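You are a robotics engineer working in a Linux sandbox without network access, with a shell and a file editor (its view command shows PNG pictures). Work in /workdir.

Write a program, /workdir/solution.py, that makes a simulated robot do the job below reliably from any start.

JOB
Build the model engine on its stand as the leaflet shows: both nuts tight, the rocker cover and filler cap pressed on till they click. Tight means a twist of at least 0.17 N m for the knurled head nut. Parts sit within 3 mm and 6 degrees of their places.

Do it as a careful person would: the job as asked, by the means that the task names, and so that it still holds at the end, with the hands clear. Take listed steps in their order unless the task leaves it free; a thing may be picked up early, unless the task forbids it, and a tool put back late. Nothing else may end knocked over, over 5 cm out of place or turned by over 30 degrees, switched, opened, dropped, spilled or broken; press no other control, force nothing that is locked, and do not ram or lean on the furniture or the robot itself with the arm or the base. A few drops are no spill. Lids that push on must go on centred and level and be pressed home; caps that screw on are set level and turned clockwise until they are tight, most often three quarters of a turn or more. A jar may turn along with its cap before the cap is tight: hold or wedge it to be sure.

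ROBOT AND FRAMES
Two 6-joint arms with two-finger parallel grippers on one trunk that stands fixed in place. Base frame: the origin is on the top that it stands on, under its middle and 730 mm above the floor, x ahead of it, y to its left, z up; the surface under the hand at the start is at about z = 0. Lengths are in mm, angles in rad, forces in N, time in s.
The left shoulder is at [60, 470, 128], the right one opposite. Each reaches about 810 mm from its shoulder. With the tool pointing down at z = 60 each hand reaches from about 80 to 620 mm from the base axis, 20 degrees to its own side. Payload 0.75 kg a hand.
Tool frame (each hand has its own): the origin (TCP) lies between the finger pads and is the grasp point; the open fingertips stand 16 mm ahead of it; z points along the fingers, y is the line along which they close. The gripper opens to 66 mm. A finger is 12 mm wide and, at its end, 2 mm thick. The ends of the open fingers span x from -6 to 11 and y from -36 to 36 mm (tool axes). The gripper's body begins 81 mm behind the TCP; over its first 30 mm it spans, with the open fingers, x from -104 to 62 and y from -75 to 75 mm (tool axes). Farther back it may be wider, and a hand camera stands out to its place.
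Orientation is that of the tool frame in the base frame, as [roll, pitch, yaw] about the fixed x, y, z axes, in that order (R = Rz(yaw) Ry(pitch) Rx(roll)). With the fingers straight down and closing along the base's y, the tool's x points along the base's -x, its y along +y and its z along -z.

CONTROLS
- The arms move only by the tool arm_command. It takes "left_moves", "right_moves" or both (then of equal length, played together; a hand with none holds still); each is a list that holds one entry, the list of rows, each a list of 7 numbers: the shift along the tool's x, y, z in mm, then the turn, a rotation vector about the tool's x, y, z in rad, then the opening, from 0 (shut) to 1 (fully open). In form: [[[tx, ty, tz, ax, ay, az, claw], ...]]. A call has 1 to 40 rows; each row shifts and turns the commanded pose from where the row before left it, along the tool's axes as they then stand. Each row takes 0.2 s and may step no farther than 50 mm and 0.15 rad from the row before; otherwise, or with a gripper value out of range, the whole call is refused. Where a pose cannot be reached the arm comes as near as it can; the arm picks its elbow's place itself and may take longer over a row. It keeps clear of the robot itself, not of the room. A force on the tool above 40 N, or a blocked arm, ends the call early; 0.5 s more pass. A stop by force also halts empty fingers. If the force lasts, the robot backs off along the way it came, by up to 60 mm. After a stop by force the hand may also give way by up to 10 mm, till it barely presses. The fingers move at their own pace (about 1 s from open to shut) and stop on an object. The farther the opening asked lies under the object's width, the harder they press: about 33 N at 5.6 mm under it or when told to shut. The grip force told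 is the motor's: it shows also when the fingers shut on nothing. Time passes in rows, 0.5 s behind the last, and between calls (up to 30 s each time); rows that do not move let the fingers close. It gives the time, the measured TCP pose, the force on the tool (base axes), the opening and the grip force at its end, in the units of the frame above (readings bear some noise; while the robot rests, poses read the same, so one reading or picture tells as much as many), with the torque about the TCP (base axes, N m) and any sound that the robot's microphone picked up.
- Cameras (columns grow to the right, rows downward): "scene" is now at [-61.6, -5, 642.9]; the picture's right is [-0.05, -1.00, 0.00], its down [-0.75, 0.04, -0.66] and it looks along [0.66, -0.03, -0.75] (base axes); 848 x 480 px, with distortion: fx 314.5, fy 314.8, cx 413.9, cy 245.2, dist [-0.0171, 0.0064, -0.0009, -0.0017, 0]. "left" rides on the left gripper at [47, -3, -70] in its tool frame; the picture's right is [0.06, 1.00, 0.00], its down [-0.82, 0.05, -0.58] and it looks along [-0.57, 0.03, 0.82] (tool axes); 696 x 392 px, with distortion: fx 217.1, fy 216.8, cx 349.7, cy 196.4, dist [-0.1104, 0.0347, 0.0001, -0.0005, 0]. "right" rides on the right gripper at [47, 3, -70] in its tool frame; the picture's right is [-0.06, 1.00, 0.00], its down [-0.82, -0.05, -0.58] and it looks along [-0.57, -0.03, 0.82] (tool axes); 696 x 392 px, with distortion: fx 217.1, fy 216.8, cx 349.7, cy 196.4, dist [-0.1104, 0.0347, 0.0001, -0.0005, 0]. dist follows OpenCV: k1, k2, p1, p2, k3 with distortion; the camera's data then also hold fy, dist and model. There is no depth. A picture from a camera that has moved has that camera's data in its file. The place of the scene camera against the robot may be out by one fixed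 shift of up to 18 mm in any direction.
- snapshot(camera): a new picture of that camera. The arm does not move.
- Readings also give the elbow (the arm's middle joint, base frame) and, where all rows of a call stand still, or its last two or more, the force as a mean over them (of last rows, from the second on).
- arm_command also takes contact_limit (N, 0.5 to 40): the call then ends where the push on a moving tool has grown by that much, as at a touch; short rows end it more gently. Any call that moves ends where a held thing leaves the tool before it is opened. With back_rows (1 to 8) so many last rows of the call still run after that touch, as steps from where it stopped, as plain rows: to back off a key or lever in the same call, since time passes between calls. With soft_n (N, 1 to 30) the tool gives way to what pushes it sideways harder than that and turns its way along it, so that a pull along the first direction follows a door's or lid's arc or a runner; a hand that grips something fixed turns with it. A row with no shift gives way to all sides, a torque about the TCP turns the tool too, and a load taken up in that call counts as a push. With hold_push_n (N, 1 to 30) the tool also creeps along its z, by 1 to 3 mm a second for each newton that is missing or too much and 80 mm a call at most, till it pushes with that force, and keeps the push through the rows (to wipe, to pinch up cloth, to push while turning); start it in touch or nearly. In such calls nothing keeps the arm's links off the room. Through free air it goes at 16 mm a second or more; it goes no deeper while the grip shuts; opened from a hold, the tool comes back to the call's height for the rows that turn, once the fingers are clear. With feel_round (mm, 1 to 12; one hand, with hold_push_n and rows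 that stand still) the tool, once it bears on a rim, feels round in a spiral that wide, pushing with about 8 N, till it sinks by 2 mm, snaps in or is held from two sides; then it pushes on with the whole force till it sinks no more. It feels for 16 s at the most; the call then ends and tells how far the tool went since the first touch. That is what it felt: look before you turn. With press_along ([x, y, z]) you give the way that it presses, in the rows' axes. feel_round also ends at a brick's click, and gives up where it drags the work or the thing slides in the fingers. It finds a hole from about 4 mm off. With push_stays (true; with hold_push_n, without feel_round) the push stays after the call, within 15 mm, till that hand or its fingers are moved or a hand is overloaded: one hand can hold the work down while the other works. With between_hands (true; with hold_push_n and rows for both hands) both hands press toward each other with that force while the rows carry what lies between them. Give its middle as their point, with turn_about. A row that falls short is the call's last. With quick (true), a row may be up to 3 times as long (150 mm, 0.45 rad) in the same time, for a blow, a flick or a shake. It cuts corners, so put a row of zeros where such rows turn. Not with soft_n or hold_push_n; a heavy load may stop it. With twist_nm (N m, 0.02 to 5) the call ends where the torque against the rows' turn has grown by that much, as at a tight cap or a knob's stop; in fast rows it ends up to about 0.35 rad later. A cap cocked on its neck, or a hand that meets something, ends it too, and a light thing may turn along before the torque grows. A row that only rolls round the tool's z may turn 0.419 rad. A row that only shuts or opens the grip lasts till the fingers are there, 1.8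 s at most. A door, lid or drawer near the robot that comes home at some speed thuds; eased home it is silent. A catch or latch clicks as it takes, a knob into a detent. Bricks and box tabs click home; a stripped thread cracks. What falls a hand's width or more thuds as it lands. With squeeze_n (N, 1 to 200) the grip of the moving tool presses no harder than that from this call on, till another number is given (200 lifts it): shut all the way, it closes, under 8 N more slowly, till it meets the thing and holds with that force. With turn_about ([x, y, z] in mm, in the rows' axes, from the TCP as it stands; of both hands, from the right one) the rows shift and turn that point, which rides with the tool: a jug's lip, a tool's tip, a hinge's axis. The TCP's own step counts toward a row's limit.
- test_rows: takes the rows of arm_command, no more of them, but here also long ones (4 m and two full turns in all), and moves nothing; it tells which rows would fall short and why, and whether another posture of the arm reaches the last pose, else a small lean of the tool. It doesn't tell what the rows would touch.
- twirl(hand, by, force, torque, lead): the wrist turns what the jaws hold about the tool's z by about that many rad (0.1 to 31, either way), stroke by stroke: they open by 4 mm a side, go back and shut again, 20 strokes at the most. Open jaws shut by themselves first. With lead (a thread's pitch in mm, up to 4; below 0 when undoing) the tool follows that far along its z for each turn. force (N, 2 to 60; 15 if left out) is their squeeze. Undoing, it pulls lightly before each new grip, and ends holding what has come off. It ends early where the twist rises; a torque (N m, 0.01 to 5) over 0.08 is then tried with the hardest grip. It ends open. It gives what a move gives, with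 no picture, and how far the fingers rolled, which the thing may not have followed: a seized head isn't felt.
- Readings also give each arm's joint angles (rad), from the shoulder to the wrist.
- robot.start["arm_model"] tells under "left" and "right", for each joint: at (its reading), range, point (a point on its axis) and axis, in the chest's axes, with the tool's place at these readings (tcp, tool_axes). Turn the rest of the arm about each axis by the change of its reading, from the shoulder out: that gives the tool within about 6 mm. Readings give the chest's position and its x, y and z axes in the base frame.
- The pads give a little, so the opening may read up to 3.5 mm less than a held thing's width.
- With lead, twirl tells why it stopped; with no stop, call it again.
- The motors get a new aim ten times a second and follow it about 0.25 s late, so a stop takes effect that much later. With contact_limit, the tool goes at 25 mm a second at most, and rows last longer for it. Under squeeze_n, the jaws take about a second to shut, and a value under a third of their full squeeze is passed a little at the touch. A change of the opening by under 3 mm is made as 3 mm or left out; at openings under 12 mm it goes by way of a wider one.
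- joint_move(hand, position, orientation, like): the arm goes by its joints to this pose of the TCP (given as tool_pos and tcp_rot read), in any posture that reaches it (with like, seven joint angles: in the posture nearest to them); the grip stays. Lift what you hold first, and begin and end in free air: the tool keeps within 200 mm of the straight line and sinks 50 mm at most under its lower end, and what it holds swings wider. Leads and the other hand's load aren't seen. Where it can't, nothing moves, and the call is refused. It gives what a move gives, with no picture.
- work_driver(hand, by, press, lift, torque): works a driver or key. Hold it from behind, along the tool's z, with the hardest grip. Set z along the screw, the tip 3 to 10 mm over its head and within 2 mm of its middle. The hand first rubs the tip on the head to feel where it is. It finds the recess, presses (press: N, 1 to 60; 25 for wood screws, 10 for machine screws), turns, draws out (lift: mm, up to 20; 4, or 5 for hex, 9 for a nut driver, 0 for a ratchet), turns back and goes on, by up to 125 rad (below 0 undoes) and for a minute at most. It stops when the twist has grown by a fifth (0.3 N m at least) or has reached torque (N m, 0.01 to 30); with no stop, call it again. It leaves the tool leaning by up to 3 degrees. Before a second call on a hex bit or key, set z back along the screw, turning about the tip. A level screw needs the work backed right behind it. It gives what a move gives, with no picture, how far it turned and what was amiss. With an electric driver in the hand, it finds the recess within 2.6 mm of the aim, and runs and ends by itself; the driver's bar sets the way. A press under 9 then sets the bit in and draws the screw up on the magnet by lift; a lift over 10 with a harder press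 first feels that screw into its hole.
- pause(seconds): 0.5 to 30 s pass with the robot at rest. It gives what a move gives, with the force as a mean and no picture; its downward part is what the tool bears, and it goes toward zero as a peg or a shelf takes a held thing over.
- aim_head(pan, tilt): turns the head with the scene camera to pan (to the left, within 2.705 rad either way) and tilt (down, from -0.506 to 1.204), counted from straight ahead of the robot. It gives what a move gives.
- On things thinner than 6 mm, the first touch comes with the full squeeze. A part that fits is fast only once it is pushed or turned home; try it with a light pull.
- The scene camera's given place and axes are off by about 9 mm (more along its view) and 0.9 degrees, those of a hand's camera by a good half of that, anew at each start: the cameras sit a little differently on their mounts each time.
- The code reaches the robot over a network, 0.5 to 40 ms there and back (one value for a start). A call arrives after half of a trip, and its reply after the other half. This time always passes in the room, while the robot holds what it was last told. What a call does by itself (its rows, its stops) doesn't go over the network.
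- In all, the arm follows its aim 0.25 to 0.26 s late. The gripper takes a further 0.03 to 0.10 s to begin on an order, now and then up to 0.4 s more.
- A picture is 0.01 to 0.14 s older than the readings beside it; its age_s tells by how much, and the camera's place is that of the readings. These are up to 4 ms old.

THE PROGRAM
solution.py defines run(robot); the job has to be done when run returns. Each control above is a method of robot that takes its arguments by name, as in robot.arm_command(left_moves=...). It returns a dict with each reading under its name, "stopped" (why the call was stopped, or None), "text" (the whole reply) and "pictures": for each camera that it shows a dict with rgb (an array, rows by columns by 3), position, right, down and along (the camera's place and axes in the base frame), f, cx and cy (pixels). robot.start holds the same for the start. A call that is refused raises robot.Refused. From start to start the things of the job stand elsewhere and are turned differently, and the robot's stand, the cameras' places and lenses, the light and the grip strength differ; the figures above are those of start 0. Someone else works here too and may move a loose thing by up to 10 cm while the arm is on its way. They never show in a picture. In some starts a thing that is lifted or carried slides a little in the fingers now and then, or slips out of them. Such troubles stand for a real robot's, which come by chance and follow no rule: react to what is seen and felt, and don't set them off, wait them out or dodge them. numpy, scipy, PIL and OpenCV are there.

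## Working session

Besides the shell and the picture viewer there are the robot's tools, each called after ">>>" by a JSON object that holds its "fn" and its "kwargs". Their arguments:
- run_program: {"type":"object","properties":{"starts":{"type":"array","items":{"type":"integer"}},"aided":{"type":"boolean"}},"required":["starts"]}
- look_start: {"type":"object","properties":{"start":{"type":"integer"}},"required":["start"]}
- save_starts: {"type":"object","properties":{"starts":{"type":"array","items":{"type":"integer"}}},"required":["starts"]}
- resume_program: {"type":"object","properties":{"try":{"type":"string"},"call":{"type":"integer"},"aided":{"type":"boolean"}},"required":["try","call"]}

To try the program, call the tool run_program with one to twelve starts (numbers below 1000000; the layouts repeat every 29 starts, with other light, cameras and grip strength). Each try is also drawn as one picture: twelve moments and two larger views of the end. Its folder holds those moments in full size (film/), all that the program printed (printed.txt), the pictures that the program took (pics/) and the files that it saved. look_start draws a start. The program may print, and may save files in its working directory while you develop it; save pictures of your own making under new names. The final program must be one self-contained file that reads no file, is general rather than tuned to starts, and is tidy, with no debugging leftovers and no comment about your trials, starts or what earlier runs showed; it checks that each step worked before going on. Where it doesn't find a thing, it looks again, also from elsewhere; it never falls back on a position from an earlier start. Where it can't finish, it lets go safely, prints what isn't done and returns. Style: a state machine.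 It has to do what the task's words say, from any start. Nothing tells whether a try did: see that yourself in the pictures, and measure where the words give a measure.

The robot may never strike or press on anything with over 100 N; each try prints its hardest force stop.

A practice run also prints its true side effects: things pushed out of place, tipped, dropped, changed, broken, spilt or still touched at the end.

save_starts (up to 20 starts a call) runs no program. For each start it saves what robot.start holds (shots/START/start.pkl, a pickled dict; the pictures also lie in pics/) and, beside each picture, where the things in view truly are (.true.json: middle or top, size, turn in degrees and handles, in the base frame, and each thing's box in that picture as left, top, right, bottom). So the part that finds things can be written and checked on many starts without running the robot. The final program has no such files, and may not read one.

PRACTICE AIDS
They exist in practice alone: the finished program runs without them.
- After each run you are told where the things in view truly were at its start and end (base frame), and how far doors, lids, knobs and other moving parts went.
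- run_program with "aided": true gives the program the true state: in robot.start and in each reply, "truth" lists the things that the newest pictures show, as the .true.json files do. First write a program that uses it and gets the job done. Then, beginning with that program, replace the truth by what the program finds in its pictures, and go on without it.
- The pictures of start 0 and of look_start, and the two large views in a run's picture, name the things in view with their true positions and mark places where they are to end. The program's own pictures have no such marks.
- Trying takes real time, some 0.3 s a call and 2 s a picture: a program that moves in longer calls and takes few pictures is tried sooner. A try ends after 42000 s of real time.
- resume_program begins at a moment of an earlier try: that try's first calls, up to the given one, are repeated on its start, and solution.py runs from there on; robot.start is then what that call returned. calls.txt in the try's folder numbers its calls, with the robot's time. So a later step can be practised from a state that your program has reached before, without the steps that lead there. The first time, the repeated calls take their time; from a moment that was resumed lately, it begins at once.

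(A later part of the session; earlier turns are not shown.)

>>> {"fn": "run_program", "kwargs": {"starts": [26], "aided": true}}

```text
start 26: the program ran to its end; ended at 7 s after 9 calls; force stops 0; side effects: none; picture: runs/004_start26/film.png
truly, at the start (base frame, mm): engine display stand middle [362.0, -39.0, 70.0], turned -90.0 degrees; model engine block middle [463.0, 96.0, 30.0], turned 86.0 degrees; model piston middle [303.0, 182.0, 21.0], turned -160.0 degrees; model piston middle [243.0, 259.0, 21.0], turned -155.0 degrees; model piston middle [462.0, 225.0, 21.0], turned 145.0 degrees; model head gasket middle [392.0, 165.0, 19.0], turned -90.0 degrees; model cylinder head middle [461.0, -252.0, 28.0], turned -90.0 degrees; model air cleaner middle [271.0, -227.0, 18.0], turned 59.0 degrees; model exhaust stack middle [437.0, -425.0, 39.0], turned -2.0 degrees; model radiator core middle [452.0, 283.0, 54.0], turned -90.0 degrees; model oil filter middle [210.0, 171.0, 26.0], turned 34.0 degrees; knurled head nut middle [260.0, 116.0, 16.0], turned -149.0 degrees; knurled head nut middle [248.0, 3.0, 16.0], turned -48.0 degrees; model rocker cover middle [216.0, -343.0, 21.0], turned -48.0 degrees; model filler cap middle [373.0, -238.0, 16.0], turned 26.0 degrees; engine project board middle [362.0, -47.0, 12.0], turned -90.0 degrees
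truly, at the end (base frame, mm): engine display stand middle [362.0, -39.0, 70.0], turned -90.0 degrees; model engine block middle [463.0, 96.0, 30.0], turned 86.0 degrees; model piston middle [507.0, 300.0, 21.0], turned -83.0 degrees; model piston middle [303.0, 182.0, 21.0], turned -160.0 degrees; model piston middle [243.0, 259.0, 21.0], turned -155.0 degrees; model piston middle [462.0, 225.0, 21.0], turned 145.0 degrees; model head gasket middle [392.0, 165.0, 19.0], turned -90.0 degrees; model cylinder head middle [461.0, -252.0, 28.0], turned -90.0 degrees; model air cleaner middle [271.0, -227.0, 18.0], turned 59.0 degrees; model exhaust stack middle [437.0, -425.0, 39.0], turned -2.0 degrees; model radiator core middle [452.0, 283.0, 54.0], turned -90.0 degrees; model oil filter middle [210.0, 171.0, 26.0], turned 34.0 degrees; knurled head nut middle [260.0, 116.0, 16.0], turned -149.0 degrees; knurled head nut middle [248.0, 3.0, 16.0], turned -48.0 degrees; model rocker cover middle [216.0, -343.0, 21.0], turned -48.0 degrees; model filler cap middle [373.0, -238.0, 16.0], turned 26.0 degrees
 pose from here)', 'left hand would fall short': 'row 1 (row 1: joint 5 at its end (1 is at the shoulder); short by 668.0 mm and 0.0 rad; no clear posture reaches the last pose from here)', 'truth': [{'name': 'engine display stand', 'centre': [362.0, -39.0, 70.0], 'size': [208.0, 116.0, 121.0], 'yaw': -90.0, 'tilt': 0, 'foot_top_z': [9.0, 130.0]}, {'name': 'model engine block', 'centre': [463.0, 96.0, 30.0], 'size': [130.0, 52.0, 42.0], 'yaw': 86.0, 'tilt': 0, 'foot_top_z': [9.0, 51.0]}, {'name': 'model piston', 'centre': [507.0, 300.0, 21.0], 'size': [20.0, 20.0, 24.0], 'yaw': -83.0, 'tilt': 0, 'foot_top_z': [9.0, 33.0]}, {'name': 'model piston', 'centre': [303.0, 182.0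, 21.0], 'size': [20.0, 20.0, 24.0], 'yaw': -160.0, 'tilt': 0, 'foot_top_z': [9.0, 33.0]}, {'name': 'model piston', 'centre': [243.0, 259.0, 21.0], 'size': [20.0, 20.0, 24.0], 'yaw': -155.0, 'tilt': 0, 'foot_top_z': [9.0, 33.0]}, {'name': 'model piston', 'centre': [462.0, 225.0, 21.0], 'size': [20.0, 20.0, 24.0], 'yaw': 145.0, 'tilt': 0, 'foot_top_z': [9.0, 33.0]}, {'name': 'model head gasket', 'centre': [392.0, 165.0, 19.0], 'size': [130.0, 52.0, 2.0], 'yaw': -90.0, 'tilt': 0, 'foot_top_z': [18.0, 20.0]}, {'name': 'model cylinder head', 'centre': [461.0, -252.0, 28.0], 'size': [130.0, 100.0, 38.0], 'yaw': -90.0, 'tilt': 0, 'foot_top_z': [9.0, 47.0]}, {'name': 'model air cleaner', 'centre': [271.0, -227.0, 18.0], 'size': [42.0, 42.0, 18.0], 'yaw': 59.0, 'tilt': 0, 'foot_top_z': [9.0, 27.0]}, {'name': 'model exhaust stack', 'centre': [437.0, -425.0, 39.0], 'size': [18.0, 18.0, 60.0], 'yaw': -2.0, 'tilt': 0, 'foot_top_z': [9.0, 69.0]}, {'name': 'model radiator core', 'centre': [452.0, 283.0, 54.0], 'size': [14.0, 56.0, 90.0], 'yaw': -90.0, 'tilt': 0, 'foot_top_z': [9.0, 99.0]}, {'name': 'model oil filter', 'centre': [210.0, 171.0, 26.0], 'size': [20.0, 20.0, 34.0], 'yaw': 34.0, 'tilt': 0, 'foot_top_z': [9.0, 43.0]}, {'name': 'knurled head nut', 'centre': [260.0, 116.0, 16.0], 'size': [23.0, 23.0, 14.0], 'yaw': -149.0, 'tilt': 0, 'foot_top_z': [9.0, 23.0]}, {'name': 'knurled head nut', 'centre': [248.0, 3.0, 16.0], 'size': [23.0, 23.0, 14.0], 'yaw': -48.0, 'tilt': 0, 'foot_top_z': [9.0, 23.0]}, {'name': 'model rocker cover', 'centre': [216.0, -343.0, 21.0], 'size': [78.0, 34.0, 24.0], 'yaw': -48.0, 'tilt': 0, 'foot_top_z': [9.0, 33.0]}, {'name': 'model filler cap', 'centre': [373.0, -238.0, 16.0], 'size': [17.0, 17.0, 14.0], 'yaw': 26.0, 'tilt': 0, 'foot_top_z': [9.0, 23.0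]}], 'pictures': {}}
```

```bash
cd /workdir; cut -c1-420 runs/004_start26/printed.txt; ls -R runs/004_start26 | head -60; cat runs/004_start26/calls.txt | cut -c1-200
```

```text
/workdir/runs/004_start26 ['.link', 'solution.py', 'printed.txt', 'pics'] ['Refused', 'start']
[{'name': 'engine display stand', 'centre': [362.0, -39.0, 70.0], 'size': [208.0, 116.0, 121.0], 'yaw': -90.0, 'tilt': 0, 'foot_top_z': [9.0, 130.0]}, {'name': 'model engine block', 'centre': [463.0, 96.0, 30.0], 'size': [130.0, 52.0, 42.0], 'yaw': 86.0, 'tilt': 0, 'foot_top_z': [9.0, 51.0]}, {'name': 'model piston', 'centre': [303.0, 182.0, 21.0], 'size': [20.0, 20.0, 24.0], 'yaw': -160.0, 'tilt': 0, 'foot_top_z': [
go left [300, 330, 280] -> [303.1, 328.0, 280.4] [-3.136, 0.004, 3.141] [2.6, -1.8, 2.2] None [] 1.8 1.160592794418335
clock: 1.8
left_tool_pos: [303.1, 328.0, 280.4]
left_tcp_rot: [-3.136, 0.004, 3.141]
left_wrist_force: [2.6, -1.8, 2.2]
left_moment: [-0.04, -0.09, 0.07]
left_width: 66.0
left_finger_force: 0.1
left_joint angles: [0.525, -0.248, 0.0, 1.663, 0.003, 1.721, 0.525]
left_elbow: [46.0, 478.0, 433.0]
right_tool_pos: [307.7, -171.2, 231.5]
right_tcp_rot: [-3.126, -0.016, -3.133]
right_wrist_force: [-0.1, -0.7, -1.5]
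right_moment: [0.04, -0.07, 0.03]
right_width: 66.0
right_finger_force: 0.1
right_joint angles: [0.878, 0.113, 0.0, 1.419, 0.002, 1.634, 0.867]
right_elbow: [118.9, -399.0, 418.9]
left joints allow a turn about the tool's z of: [3.491, -2.443]
chest position: [0.1, 0.2, 128.1]
chest axes: [[1.0, 0.0, 0.0], [0.0, 1.0, 0.0], [0.0, 0.0, 1.0]]
head pan, tilt: [-0.103, 0.962]
dict_keys(['stopped', 'text', 'clock', 'left_tool_pos', 'left_tcp_rot', 'left_wrist_force', 'left_moment', 'left_width', 'left_finger_force', 'left_joint angles', 'left_elbow', 'right_tool_pos', 'right_tcp_rot', 'right_wrist_force', 'right_moment', 'right_width', 'right_finger_force', 'right_joint angles', 'right_elbow', "left joints allow a turn about the tool's z of", 'chest position', 'chest axes', 'head pan, tilt
zero [302.6, 328.2, 280.2] [-3.136, 0.002, 3.139] [2.5, -2.8, 1.6] 2.5 0.44325685501098633
zero [302.6, 328.2, 280.2] [-3.136, 0.002, 3.139] [2.9, -2.8, 1.9] 3.3 0.4520299434661865
zero [302.6, 328.2, 280.2] [-3.136, 0.002, 3.139] [3.9, -2.7, 1.7] 4.0 0.4427001476287842
go right [300, -380, 280] -> [302.5, -378.7, 280.7] [3.131, 0.0, 3.136] [2.7, 1.2, 3.2] None [] 5.8 1.052875280380249
[] 6.9 0.8583059310913086
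taken dict_keys(['stopped', 'text', 'taken', 'truth', 'pictures']) 0.5164947509765625
0.395998477935791
[{'name': 'engine display stand', 'centre': [362.0, -39.0, 70.0], 'size': [208.0, 116.0, 121.0], 'yaw': -90.0, 'tilt': 0, 'foot_top_z': [9.0, 130.0]}, {'name': 'model engine block', 'centre': [463.0, 96.0, 30.0], 'size': [130.0, 52.0, 42.0], 'yaw': 86.0, 'tilt': 0, 'foot_top_z': [9.0, 51.0]}, {'name': 'model piston', 'centre': [507.0, 300.0, 21.0], 'size': [20.0, 20.0, 24.0], 'yaw': -83.0, 'tilt': 0, 'foot_top_z': [9
{'stopped': None, 'text': 'left hand would fall short: row 1 (row 1: joint 5 at its end (1 is at the shoulder); short by 668.0 mm and 0.0 rad; no clear posture reaches the last pose from here)', 'left hand would fall short': 'row 1 (row 1: joint 5 at its end (1 is at the shoulder); short by 668.0 mm and 0.0 rad; no clear posture reaches the last pose from here)', 'truth': [{'name': 'engine display stand', 'centre': [
runs/004_start26:
calls.txt
film
film.png
pics
printed.txt
solution.py

runs/004_start26/film:
00_0s.png
01_0s.png
02_6s.png
03_6s.png
04_6s.png
05_6s.png
06_7s.png
07_7s.png
08_7s.png
09_7s.png
10_7s.png
11_7s.png

runs/004_start26/pics:
000_left.json
000_left.png
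000_right.json
000_right.png
000_scene.json
000_scene.png
008_scene.json
008_scene.png
009_left.json
009_left.png
1 1.8 s arm_command
2 2.5 s arm_command
3 3.3 s arm_command
4 4.0 s arm_command
5 5.8 s arm_command
6 6.9 s aim_head
7 6.9 s snapshot
8 7.0 s snapshot
9 7.0 s test_rows
```

View /workdir/runs/004_start26/film.png

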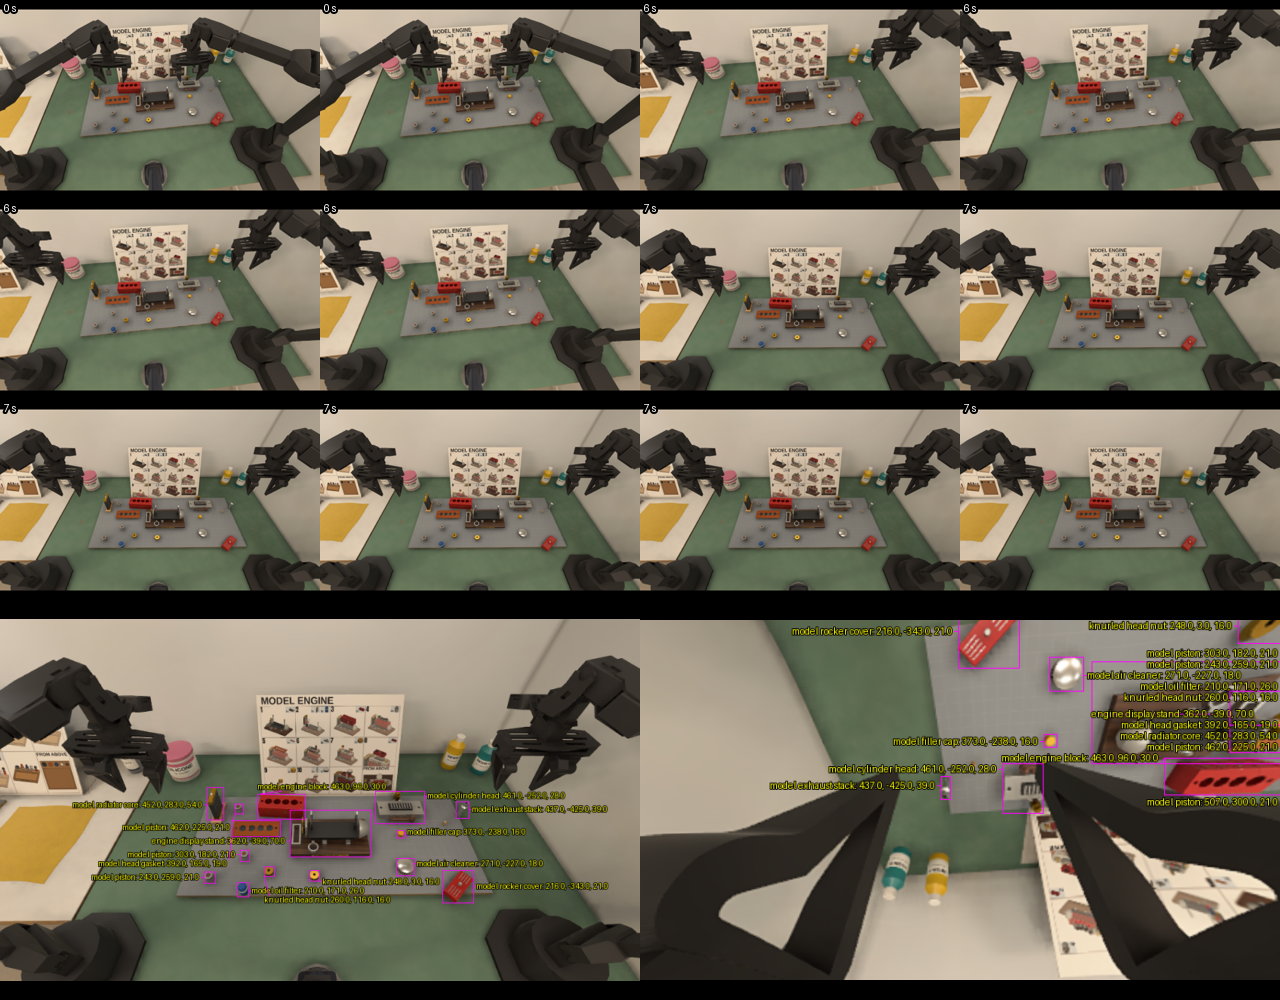

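```bash
cd /workdir; cat > dev/lib.py <<'E'
import numpy as np, json, cv2, time, pickle
from scipy.spatial.transform import Rotation as Rot
DOWN=np.diag([-1.,1,-1])
def rz(a): return Rot.from_euler('z',a,degrees=True).as_matrix()
def ry(a): return Rot.from_euler('y',a,degrees=True).as_matrix()
def rx(a): return Rot.from_euler('x',a,degrees=True).as_matrix()
def pose(r,h):
    return np.array(r[h+'_tool_pos'],float), Rot.from_euler('xyz',r[h+'_tcp_rot']).as_matrix()
def rows_to(p0,R0,p1,R1,claw,step=40,astep=0.12):
    rv=Rot.from_matrix(R0.T@R1).as_rotvec()
    n=int(max(1,np.ceil(np.linalg.norm(p1-p0)/step),np.ceil(np.linalg.norm(rv)/astep)))
    rows=[];R=R0
    for i in range(n):
        rows.append([*map(float,R.T@(p1-p0)/n),*map(float,rv/n),claw]); R=R@Rot.from_rotvec(rv/n).as_matrix()
    return rows
def loadpic(path):
    d=json.load(open(path.replace('.png','.json'))); d['rgb']=cv2.imread(path)[...,::-1].copy(); return d
def K(d): return np.array([[d['f'],0,d['cx']],[0,d['fy'],d['cy']],[0,0,1]])
def ray(d,uv):
    x=cv2.undistortPointsIter(np.array(uv,float).reshape(-1,1,2),K(d),np.array(d['dist'],float),None,None,(3,50,1e-6)).reshape(-1,2)
    return np.c_[x,np.ones(len(x))]@np.array([d['right'],d['down'],d['along']])
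def onz(d,uv,z):
    r=ray(d,uv);p=np.array(d['position']); return p+r*((z-p[2])/r[:,2:])
class Bot:
    def __init__(s,robot): s.robot=robot; s.r=robot.start; s.claw={'left':1,'right':1}; s.log=[]
    def go(s,h,p,R=DOWN,claw=None,step=40,**k):
        if claw is not None: s.claw[h]=claw
        rows=rows_to(*pose(s.r,h),np.array(p,float),R,s.claw[h],step)
        return s.cmd(h,rows,note=f'go {np.round(p,1)}',**k)
    def cmd(s,h,rows,note='',**k):
        r=s.r=s.robot.arm_command(**{h+'_moves':[rows]},**k)
        print(h,note,'->',r[h+'_tool_pos'],r[h+'_tcp_rot'],'F',r[h+'_wrist_force'],'w',r[h+'_width'],r[h+'_finger_force'],r['stopped'],r['clock'])
        return r
    def snap(s,c,tag=''):
        o=s.robot.snapshot(camera=c); p=o['pictures'][c]
        s.log.append(dict(cam=c,tag=tag,pic=p,truth=o.get('truth'),r={k:v for k,v in s.r.items() if k not in('pictures','truth','text')}))
        return p
    def save(s): pickle.dump(s.log,open('log.pkl','wb'))
E
cd dev; python3 -c "
from lib import *
d=loadpic('../runs/004_start26/pics/008_scene.png')
cv2.imwrite('../pics/a.png',cv2.resize(d['rgb'][80:380,220:670,::-1],None,fx=3,fy=3,interpolation=cv2.INTER_CUBIC))
for z in (0,):print(onz(d,[[352,222],[524,222]],z))
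for z in (280,300,320,340):print(onz(d,[[340,99],[536,99]],z))
"
```

```text
[[ 578.05392576  154.69470503    0.        ]
 [ 578.32643929 -275.61700375    0.        ]]
[[ 656.01435688  152.29003025  280.        ]
 [ 657.82880041 -252.95434231  280.        ]]
[[ 616.42724398  143.89013889  300.        ]
 [ 618.14160788 -239.00208957  300.        ]]
[[ 576.84013108  135.49024754  320.        ]
 [ 578.45441536 -225.04983682  320.        ]]
[[ 537.25301818  127.09035619  340.        ]
 [ 538.76722284 -211.09758407  340.        ]]
```

View /workdir/pics/a.png

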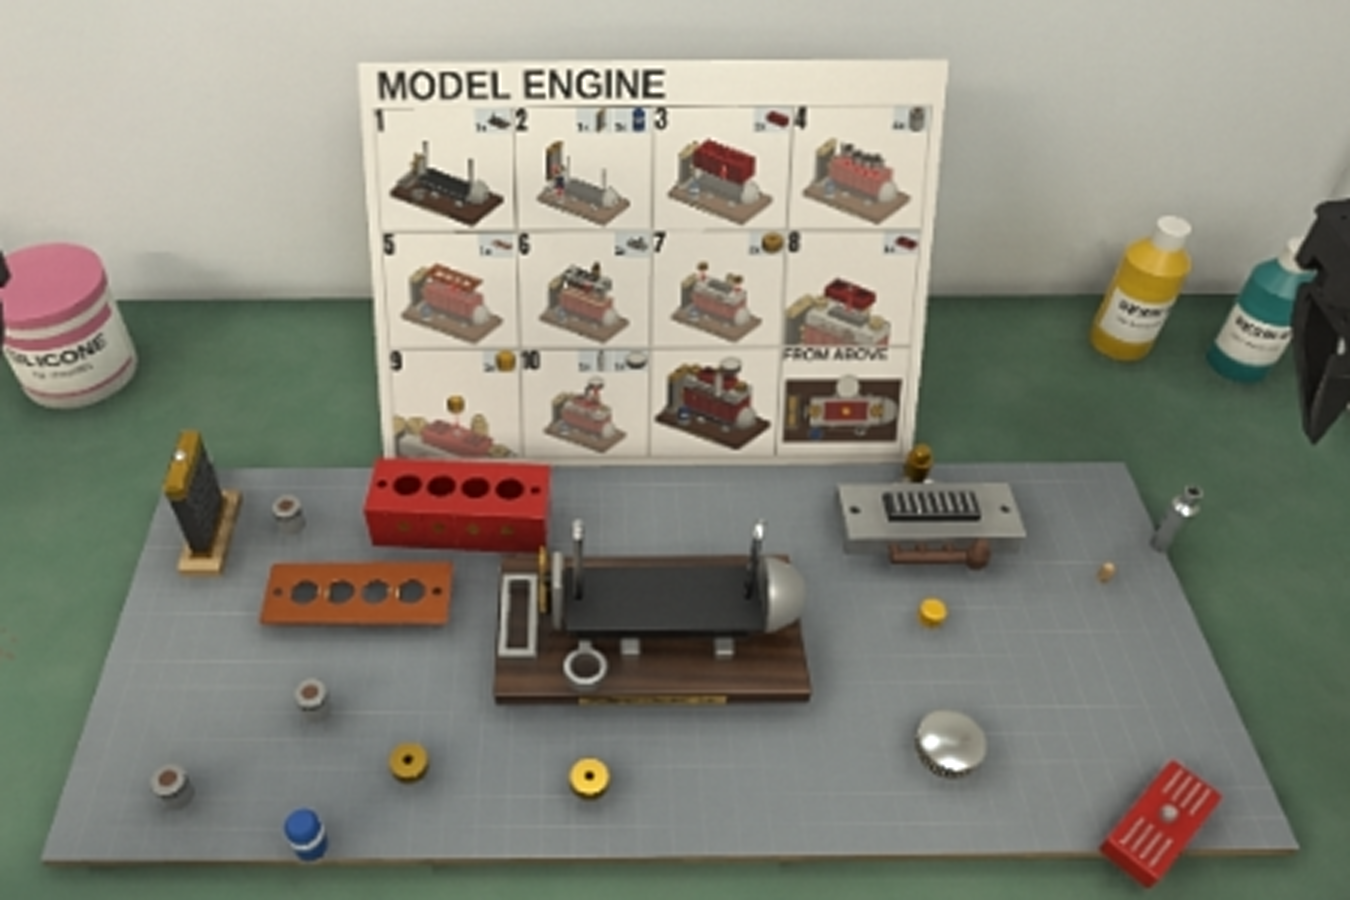

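```bash
cd /workdir; cat > solution.py <<'E'
import sys; sys.path.insert(0,'/workdir/dev')
from lib import *
def run(robot):
    b=Bot(robot)
    b.go('right',[300,-380,280]); 
    for h,ys in (('left',(100,0)),('right',(-200,-100))):
        for y in ys:
            b.go(h,[480,y,280],ry(-55)@DOWN)
            for z,x,p in ((270,580,60),(180,560,60),(100,535,50)):
                b.go(h,[x,y,z],ry(-p)@DOWN); b.snap(h,'leaf')
            b.go(h,[500,y,250],ry(-50)@DOWN)
        b.go(h,[300,330 if h=='left' else -380,280])
    b.save()
E
```

```text
(no output)
```

>>> {"fn": "run_program", "kwargs": {"starts": [26]}}

```text
start 26: the program ran to its end; ended at 33 s after 35 calls; force stops 0; side effects: none; picture: runs/005_start26/film.png
truly, at the start (base frame, mm): engine display stand middle [362.0, -39.0, 70.0], turned -90.0 degrees; model engine block middle [463.0, 96.0, 30.0], turned 86.0 degrees; model piston middle [303.0, 182.0, 21.0], turned -160.0 degrees; model piston middle [243.0, 259.0, 21.0], turned -155.0 degrees; model piston middle [462.0, 225.0, 21.0], turned 145.0 degrees; model head gasket middle [392.0, 165.0, 19.0], turned -90.0 degrees; model cylinder head middle [461.0, -252.0, 28.0], turned -90.0 degrees; model air cleaner middle [271.0, -227.0, 18.0], turned 59.0 degrees; model exhaust stack middle [437.0, -425.0, 39.0], turned -2.0 degrees; model radiator core middle [452.0, 283.0, 54.0], turned -90.0 degrees; model oil filter middle [210.0, 171.0, 26.0], turned 34.0 degrees; knurled head nut middle [260.0, 116.0, 16.0], turned -149.0 degrees; knurled head nut middle [248.0, 3.0, 16.0], turned -48.0 degrees; model rocker cover middle [216.0, -343.0, 21.0], turned -48.0 degrees; model filler cap middle [373.0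, -238.0, 16.0], turned 26.0 degrees; engine project board middle [362.0, -47.0, 12.0], turned -90.0 degrees
truly, at the end (base frame, mm): engine display stand middle [362.0, -39.0, 70.0], turned -90.0 degrees; model engine block middle [463.0, 96.0, 30.0], turned 86.0 degrees; model piston middle [507.0, 300.0, 21.0], turned -83.0 degrees; model piston middle [303.0, 182.0, 21.0], turned -160.0 degrees; model piston middle [243.0, 259.0, 21.0], turned -155.0 degrees; model piston middle [462.0, 225.0, 21.0], turned 145.0 degrees; model head gasket middle [392.0, 165.0, 19.0], turned -90.0 degrees; model cylinder head middle [461.0, -252.0, 28.0], turned -90.0 degrees; model air cleaner middle [271.0, -227.0, 18.0], turned 59.0 degrees; model exhaust stack middle [437.0, -425.0, 39.0], turned -2.0 degrees; model radiator core middle [452.0, 283.0, 54.0], turned -90.0 degrees; model oil filter middle [210.0, 171.0, 26.0], turned 34.0 degrees; knurled head nut middle [260.0, 116.0, 16.0], turned -149.0 degrees; knurled head nut middle [248.0, 3.0, 16.0], turned -48.0 degrees; model rocker cover middle [216.0, -343.0, 21.0], turned -48.0 degrees; model filler cap middle [373.0, -238.0, 16.0], turned 26.0 degrees
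F [3.0, 1.1, 2.0] w 66.0 0.0 None 1.8
left go [480 100 280] -> [476.4, 98.6, 283.8] [-3.126, 0.951, -3.135] F [0.8, -1.6, 2.0] w 66.0 0.1 None 4.1
left go [580 100 270] -> [581.8, 105.1, 265.6] [3.122, 1.045, 3.137] F [-5.4, 4.9, -2.7] w 66.0 0.1 None 5.2
left go [560 100 180] -> [565.3, 98.4, 171.6] [3.117, 1.042, 3.117] F [5.3, -4.6, -0.9] w 66.0 0.0 None 6.4
left go [535 100 100] -> [534.9, 98.1, 111.7] [-3.119, 0.892, -3.124] F [1.5, -1.7, 1.5] w 66.0 0.0 None 7.4
left go [500 100 250] -> [498.6, 99.4, 233.3] [3.112, 0.854, 3.119] F [0.2, 0.5, -2.8] w 66.0 0.0 None 9.0
left go [480   0 280] -> [477.9, -0.1, 292.6] [-3.117, 0.969, -3.128] F [-3.3, 7.1, -3.7] w 66.0 0.2 None 10.2
left go [580   0 270] -> [499.6, 1.5, 285.9] [3.136, 0.977, 3.133] F [-0.9, 0.8, -0.7] w 66.0 0.0 None 10.9
left go [560   0 180] -> [560.6, -2.6, 189.4] [-3.096, 1.054, -3.103] F [-0.2, -0.6, 0.8] w 66.0 0.2 None 12.4
left go [535   0 100] -> [540.9, 2.1, 93.3] [3.12, 0.881, 3.134] F [2.4, -3.6, 0.4] w 66.0 0.0 None 13.6
left go [500   0 250] -> [499.6, 0.5, 251.5] [-3.131, 0.869, -3.138] F [-2.9, 5.6, -2.6] w 66.0 0.1 None 15.1
left go [300 330 280] -> [299.9, 329.8, 278.2] [-3.13, 0.01, -3.138] F [3.1, -1.6, 3.3] w 66.0 0.0 None 17.8
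right go [ 480 -200  280] -> [474.4, -202.6, 273.8] [-3.128, 0.937, -3.131] F [-3.3, -3.4, -2.0] w 66.0 0.0 None 19.9
right go [ 580 -200  270] -> [578.0, -197.3, 270.6] [3.129, 1.052, 3.129] F [-5.0, -3.9, -0.9] w 66.0 0.0 None 21.1
right go [ 560 -200  180] -> [567.8, -200.3, 190.2] [3.126, 1.063, 3.126] F [0.5, 0.4, 1.6] w 66.0 0.1 None 22.3
right go [ 535 -200  100] -> [536.8, -199.1, 102.8] [-3.133, 0.882, -3.131] F [0.0, 0.7, 2.0] w 66.0 0.0 None 23.5
right go [ 500 -200  250] -> [496.9, -200.9, 230.8] [-3.115, 0.843, -3.122] F [-0.5, -0.9, -2.5] w 66.0 0.0 None 24.9
right go [ 480 -100  280] -> [477.3, -101.1, 289.4] [3.133, 0.97, -3.138] F [-3.3, -4.4, -2.6] w 66.0 0.0 None 26.0
right go [ 580 -100  270] -> [579.6, -102.7, 271.3] [3.13, 1.046, 3.117] F [-6.3, -5.5, -4.0] w 66.0 0.1 None 27.1
right go [ 560 -100  180] -> [565.2, -99.0, 175.4] [-3.135, 1.044, -3.136] F [4.6, 3.6, 0.2] w 66.0 0.1 None 28.5
right go [ 535 -100  100] -> [536.5, -98.3, 114.1] [3.133, 0.895, 3.14] F [0.0, 1.5, 1.9] w 66.0 0.0 None 29.7
right go [ 500 -100  250] -> [500.4, -101.6, 229.1] [-3.109, 0.848, -3.121] F [-0.8, -0.8, -2.9] w 66.0 0.0 None 31.1
right go [ 300 -380  280] -> [302.6, -382.0, 284.8] [3.112, 0.026, 3.14] F [2.8, 1.0, 2.7] w 66.0 0.0 None 33.5
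```

```bash
cd /workdir/dev; python3 -c "
from lib import *
L=pickle.load(open('../runs/005_start26/log.pkl','rb'))
ims=[]
# rectify on leaflet plane
for e in L:
    d=e['pic']
    s=3.0
    yy,vv=np.meshgrid(160-np.arange(int(440*s))/s, 310-np.arange(int(320*s))/s)
    n=np.array([70,0,290.]);n/=np.linalg.norm(n)
    P=np.stack([565+vv*n[0],yy,vv*n[2]],-1).reshape(-1,3)
    Rm=np.array([d['right'],d['down'],d['along']]);Q=(P-d['position'])@Rm.T
    ims.append(cv2.rotate(d['rgb'][...,::-1],cv2.ROTATE_180))
cv2.imwrite('../pics/a.png',np.vstack([np.hstack([ims[j*3+i][100:,100:600] for j in (0,1,3,2)]) for i in range(3)]))
"
```

```text
(no output)
```

View /workdir/pics/a.png

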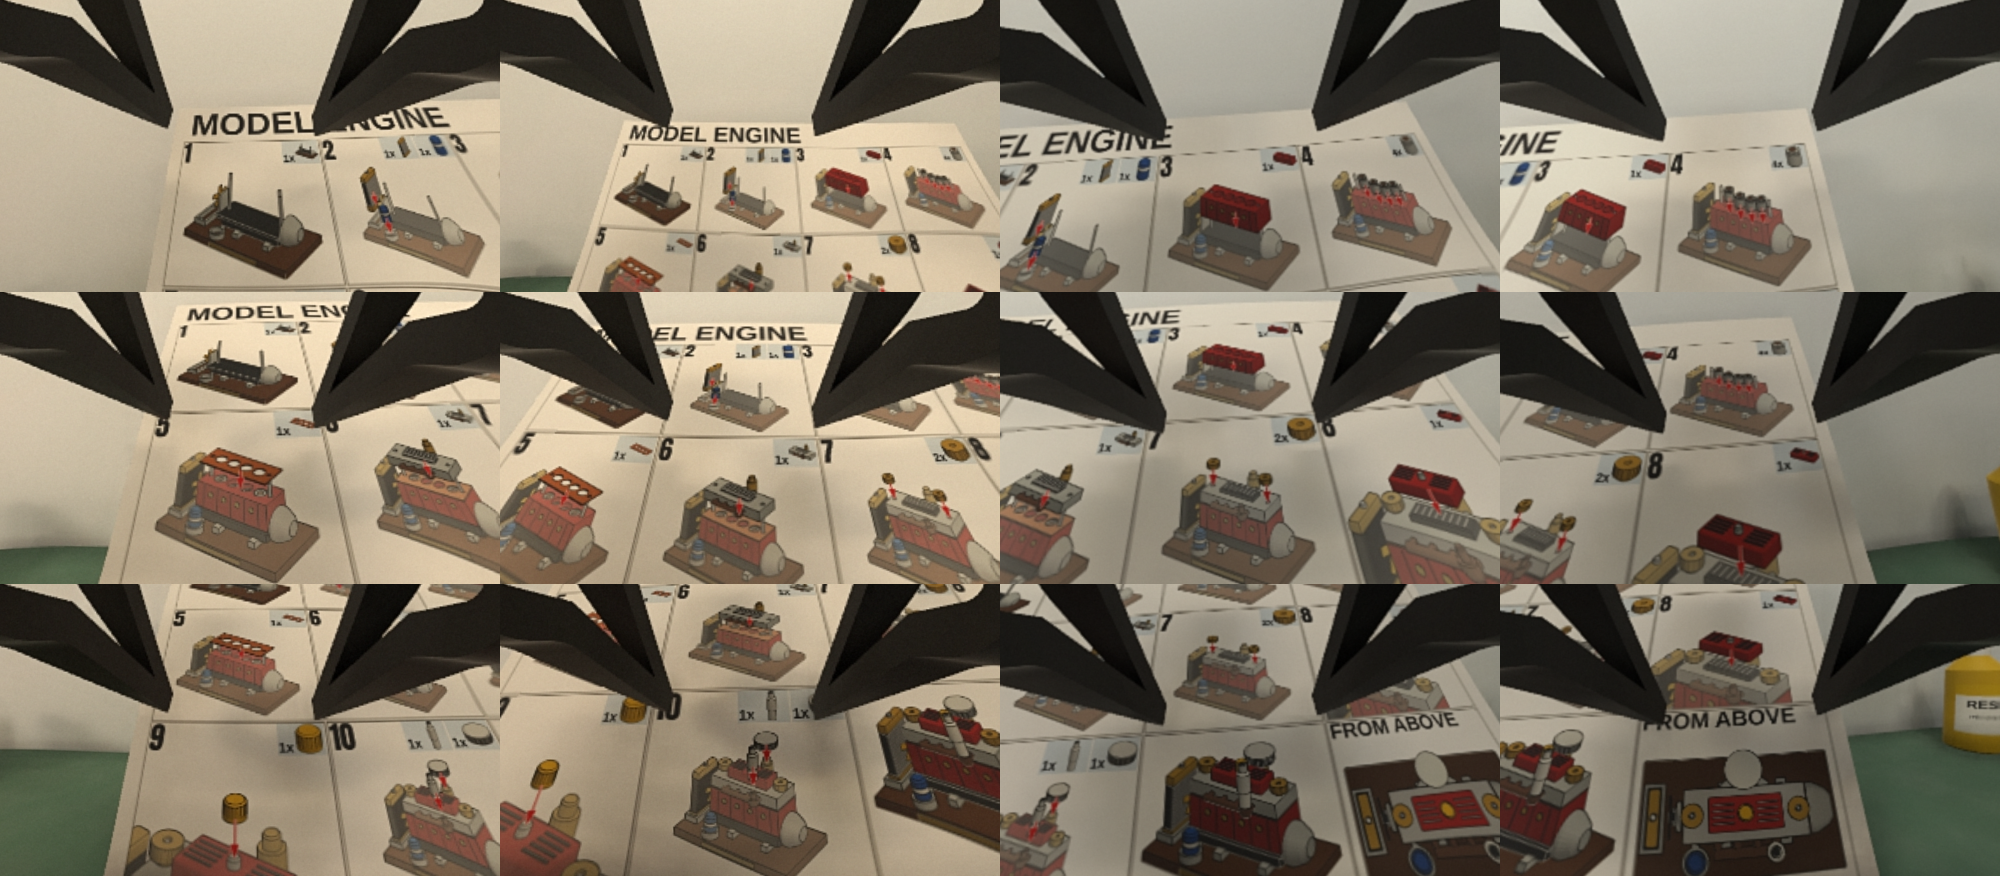

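```bash
cd /workdir/dev; python3 -c "
from lib import *
L=pickle.load(open('../runs/005_start26/log.pkl','rb'))
ims=[cv2.rotate(e['pic']['rgb'][...,::-1],cv2.ROTATE_180) for e in L]
def c(i,x,y,w=240,h=170): return cv2.resize(cv2.convertScaleAbs(ims[i][y:y+h,x:x+w],alpha=1.6),None,fx=4,fy=4,interpolation=cv2.INTER_CUBIC)
cv2.imwrite('../pics/a.png',np.vstack([np.hstack([c(11,220,222),c(8,220,222)]),np.hstack([c(6,220,210),c(5,220,200)])]))
"
python3 - <<'E'
s=open('lib.py').read()
s=s.replace("s.log=[]","s.log=[]; s.c={h:pose(s.r,h) for h in ('left','right')}")
s=s.replace("rows=rows_to(*pose(s.r,h),np.array(p,float),R,s.claw[h],step)","rows=rows_to(*s.c[h],np.array(p,float),R,s.claw[h],step); s.c[h]=(np.array(p,float),R)")
s=s.replace("s.log.append(dict(cam=c,","s.log.append(dict(cmd=dict(s.c),cam=c,")
open('lib.py','w').write(s)
E
cat > kin.py <<'E'
from lib import *
class Kin:
    def __init__(s,start,h):
        m=start['arm_model'][h]; s.at=np.array(m['at']); s.rng=np.array(m['range']); s.pt=np.array(m['point']); s.ax=np.array(m['axis'])
        s.tcp=np.array(m['tcp']); s.R=np.array(m['tool_axes']).T; s.o=np.array(start['chest position'])
    def fk(s,q,jac=False):
        R=np.eye(3);t=np.zeros(3);A=[];P=[]
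        for i in range(7):
            A.append(R@s.ax[i]);P.append(R@s.pt[i]+t)
            Ri=cv2.Rodrigues(s.ax[i]*(q[i]-s.at[i]))[0]
            t=t+R@(s.pt[i]-Ri@s.pt[i]);R=R@Ri
        p=R@s.tcp+t;A=np.array(A);P=np.array(P)
        if jac: return p+s.o,R@s.R,np.vstack([np.cross(A,p-P).T,A.T]),P+s.o
        return p+s.o,R@s.R
    def ik(s,p,R,q=None):
        q=(s.at if q is None else np.array(q)).copy()
        for it in range(60):
            p0,R0,J,_=s.fk(q,True)
            e=np.r_[(p-p0)/200,Rot.from_matrix(R@R0.T).as_rotvec()];J[:3]/=200
            if np.linalg.norm(e)<1e-5: break
            d=np.linalg.solve(J.T@J+1e-3*np.eye(7),J.T@e); q=np.clip(q+d/max(1,np.abs(d).max()/0.3),s.rng[:,0],s.rng[:,1])
        return q,np.linalg.norm(e)
if __name__=='__main__':
    for n in (0,1,2,3):
        st=pickle.load(open(f'../shots/{n}/start.pkl','rb'))
        k=Kin(st,'left'); p,R=k.fk(k.at); print(p,Rot.from_matrix(R).as_euler('xyz'),st['left_tool_pos'],st['left_tcp_rot'])
    for z in (20,100,160,220,280):
        for pit in (0,15,30):
            rs=[r for r in range(100,800,10) if k.ik(np.array([60+r*.7071,470-r*.7071,z]),rz(-45)@ry(-pit)@DOWN)[1]<1e-3]
            print(z,pit,rs[0],rs[-1])
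E
python3 kin.py
```

```text
[287.4   6.9 230.8] [ 3.11948773 -0.01154405  3.13326923] [287.3, 6.9, 230.8] [3.119, -0.012, 3.133]
[287.1  25.3 229.9] [ 3.12017248 -0.01061575  3.13560559] [287.1, 25.1, 230.0] [3.12, -0.01, 3.137]
[396.  468.4 277.5] [ 3.13977456 -0.01989976 -3.13982456] [395.6, 468.6, 277.5] [3.14, -0.019, -3.14]
[346.2  66.6 231.1] [ 3.1221821  -0.01371144  3.13547493] [345.8, 66.7, 231.2] [3.122, -0.014, 3.134]
20 0 100 590
20 15 100 650
20 30 130 700
100 0 100 580
100 15 100 630
100 30 100 680
160 0 100 560
160 15 100 610
160 30 100 670
220 0 100 530
220 15 100 580
220 30 100 640
280 0 100 490
280 15 100 550
280 30 100 610
```

View /workdir/pics/a.png

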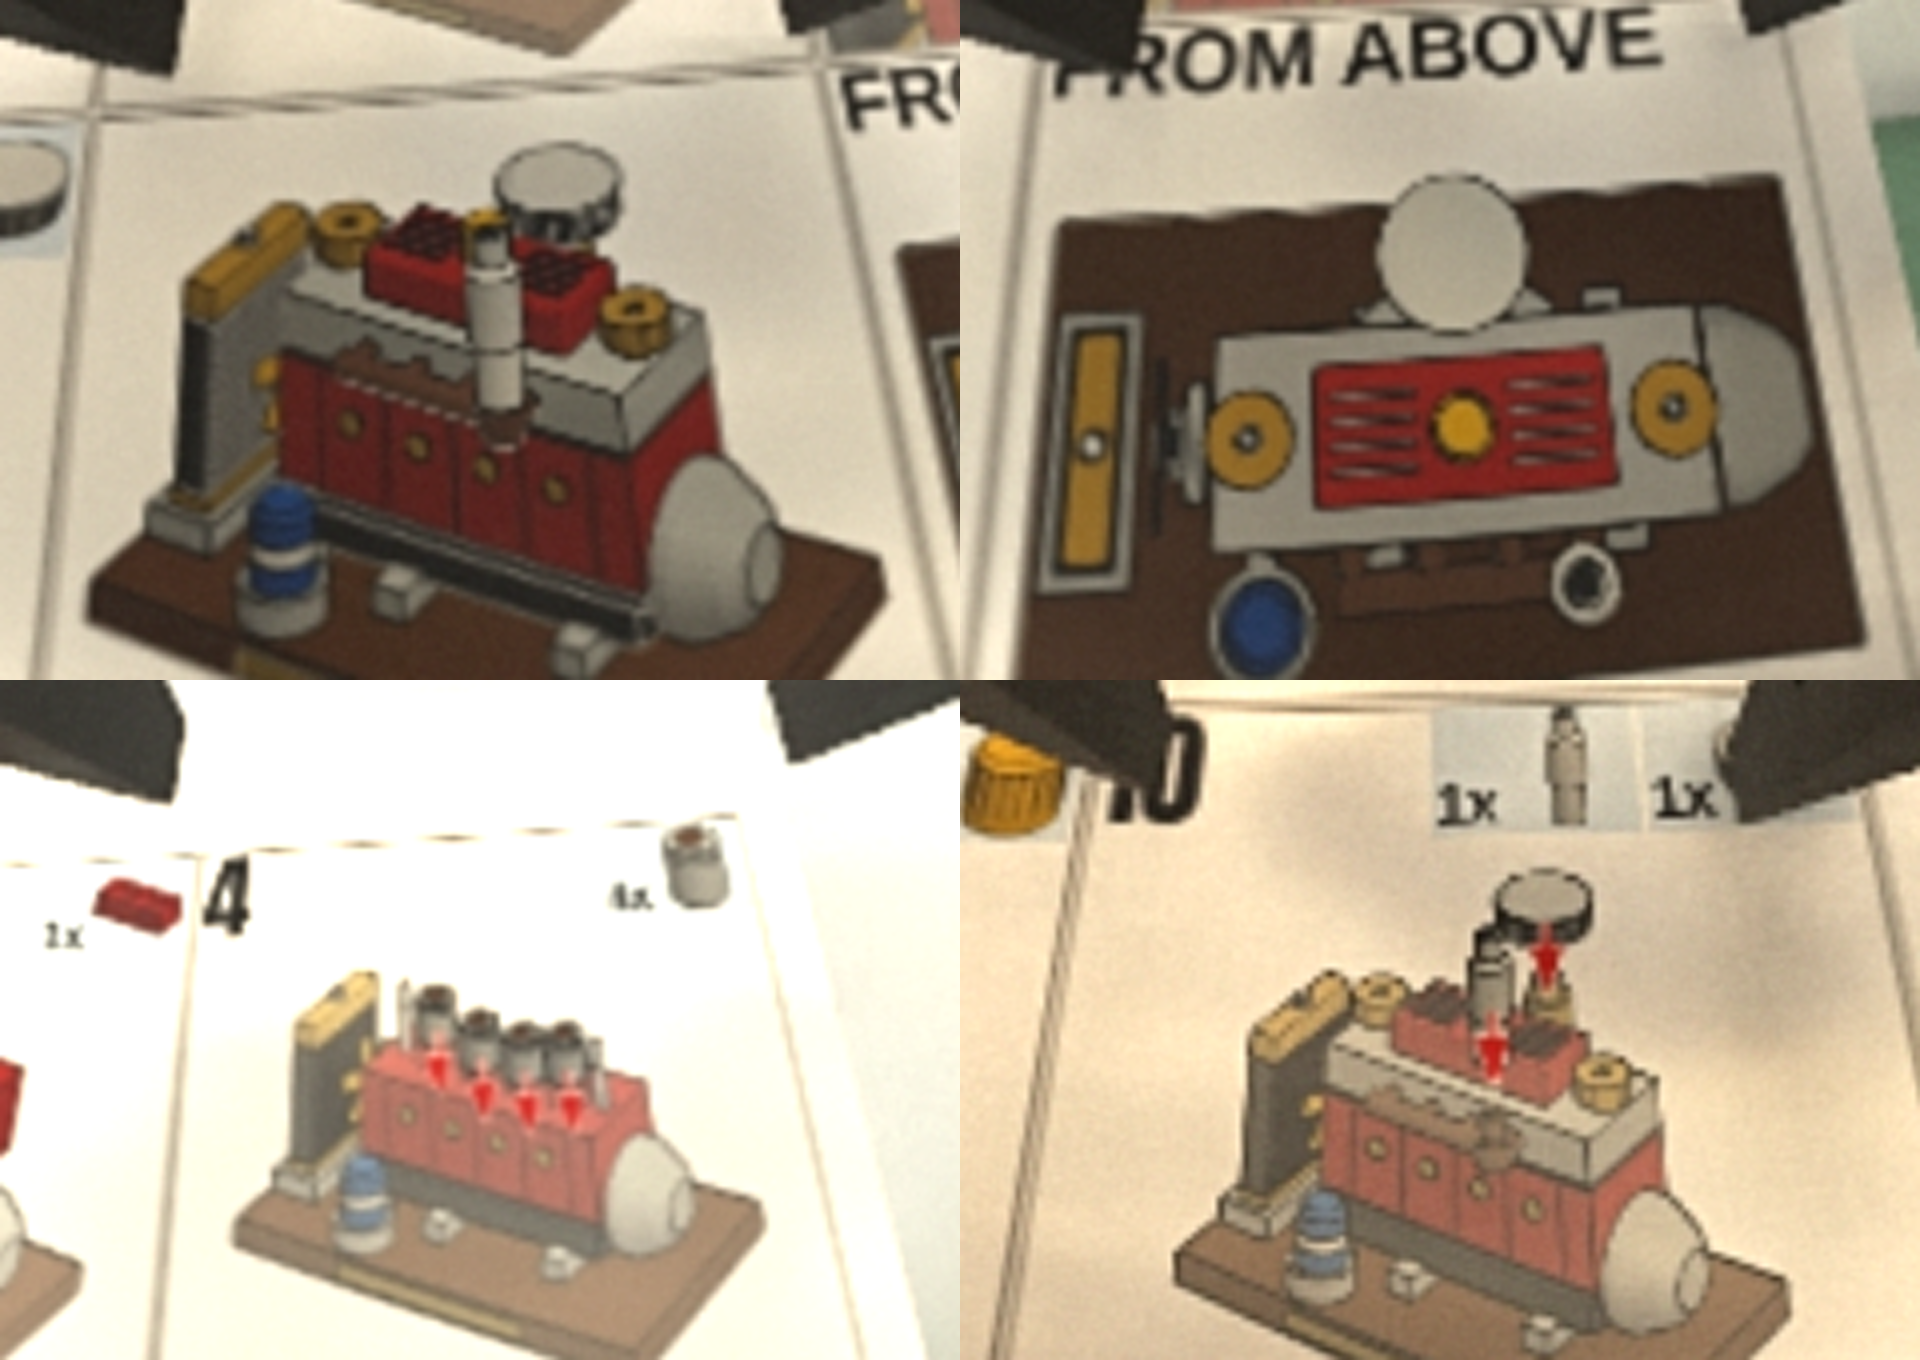

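```bash
cd /workdir; cat >> dev/lib.py <<'E'
SH={'left':np.array([60,470.]),'right':np.array([60,-470.])}
def wrap(a): return (a+180)%360-180
def radial(h,p): d=np.array(p[:2])-SH[h]; return np.degrees(np.arctan2(d[1],d[0]))
def split(h,p,R):
    z=R[:,2];ax=np.cross([0,0,-1],z);n=np.linalg.norm(ax)
    lean=ax/max(n,1e-12)*np.arctan2(n,-z[2])
    Y=Rot.from_rotvec(-lean).as_matrix()@R@DOWN
    a=radial(h,p)
    return lean,a+wrap(np.degrees(np.arctan2(Y[1,0],Y[0,0]))-a)
def path(h,p0,R0,p1,R1,claw,step=40,astep=0.13):
    l0,y0=split(h,p0,R0);l1,y1=split(h,p1,R1)
    n=int(max(1,np.ceil(np.linalg.norm(p1-p0)/step),np.ceil((np.linalg.norm(l1-l0)+abs(np.radians(y1-y0)))/astep)))
    rows=[];R=R0
    for i in range(1,n+1):
        t=i/n;Rn=Rot.from_rotvec(l0+(l1-l0)*t).as_matrix()@rz(y0+(y1-y0)*t)@DOWN
        rows.append([*map(float,R.T@(p1-p0)/n),*map(float,Rot.from_matrix(R.T@Rn).as_rotvec()),claw]);R=Rn
    return rows
def _go(s,h,p,R=DOWN,claw=None,step=40,astep=.14,**k):
    if claw is not None: s.claw[h]=claw
    rows=path(h,*s.c[h],np.array(p,float),R,s.claw[h],step,astep); s.c[h]=(np.array(p,float),R)
    for i in range(0,len(rows),40): r=s.cmd(h,rows[i:i+40],note=f'go {np.round(p,1)}',**k)
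    return r
Bot.go=_go
def things(tr,name): return [t for t in tr if name in t['name']]
E
cat > solution.py <<'E'
import sys; sys.path.insert(0,'/workdir/dev')
from lib import *
from kin import Kin
def run(robot):
    t0=time.time()
    b=Bot(robot); K={h:Kin(robot.start,h) for h in SH}
    b.go('right',[300,-380,280]); b.go('left',[300,400,280]); robot.aim_head(pan=0,tilt=1.0)
    b.snap('scene'); tr=b.log[-1]['truth']
    sx=things(tr,'stand')[0]['centre'][0]
    def view(h,tag,c,z,rel,pit,fwd):
        a=radial(h,c)+rel; R=rz(a)@ry(-pit)@DOWN
        p=np.r_[c[:2],z]+rz(a)@[fwd,0,0]
        if K[h].ik(p,R,np.r_[K[h].at[:4],0,1.5,0]+np.r_[np.zeros(6),np.radians(rel)*(1 if h=='left' else -1)])[1]>1e-3: print('skip',tag,rel,pit); return
        b.go(h,p,R); b.snap(h,tag)
    def up(h):
        p,R=b.c[h]; b.go(h,[p[0],p[1],200],R); b.go(h,[p[0],p[1],200],rz(radial(h,p))@DOWN)
    if sx==261:
        h='right';c=np.array(things(tr,'stand')[0]['centre'])
        for rel in range(-150,151,50): view(h,'stand',c,160,rel,0,-10)
        for rel in range(150,-151,-50): view(h,'stand',c,150,rel,25,-70)
        up(h)
        for rel in (-60,-30,0,30):
            view(h,'stand',c,200,rel,45,-90); view(h,'stand',c,110,rel,50,-85);up(h)
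    else:
        for h,n,z in ([('right','head',85),('right','cover',60),('right','stack',95),('right','cleaner',55),('right','cap',50),('right','nut',50)] if sx==259 else
                      [('left','block',85),('left','gasket',75),('left','radiator',125),('left','filter',70),('left','piston',60)]):
            ts=things(tr,'cylinder' if n=='head' else n); c=min((np.array(t['centre']) for t in ts),key=lambda c:abs(np.linalg.norm(c[:2]-SH[h])-400))
            b.go(h,[*(c[:2]*.9+SH[h]*.1),200],rz(radial(h,c)-90)@DOWN)
            for rel in (-90,-30,30,90): view(h,n,c,z,rel,0,15)
            for rel in (50,0,-50): view(h,n,c,max(z-10,70),rel,40,-25)
            up(h)
    b.save(); print('wall',time.time()-t0)
E
```

```text
(no output)
```

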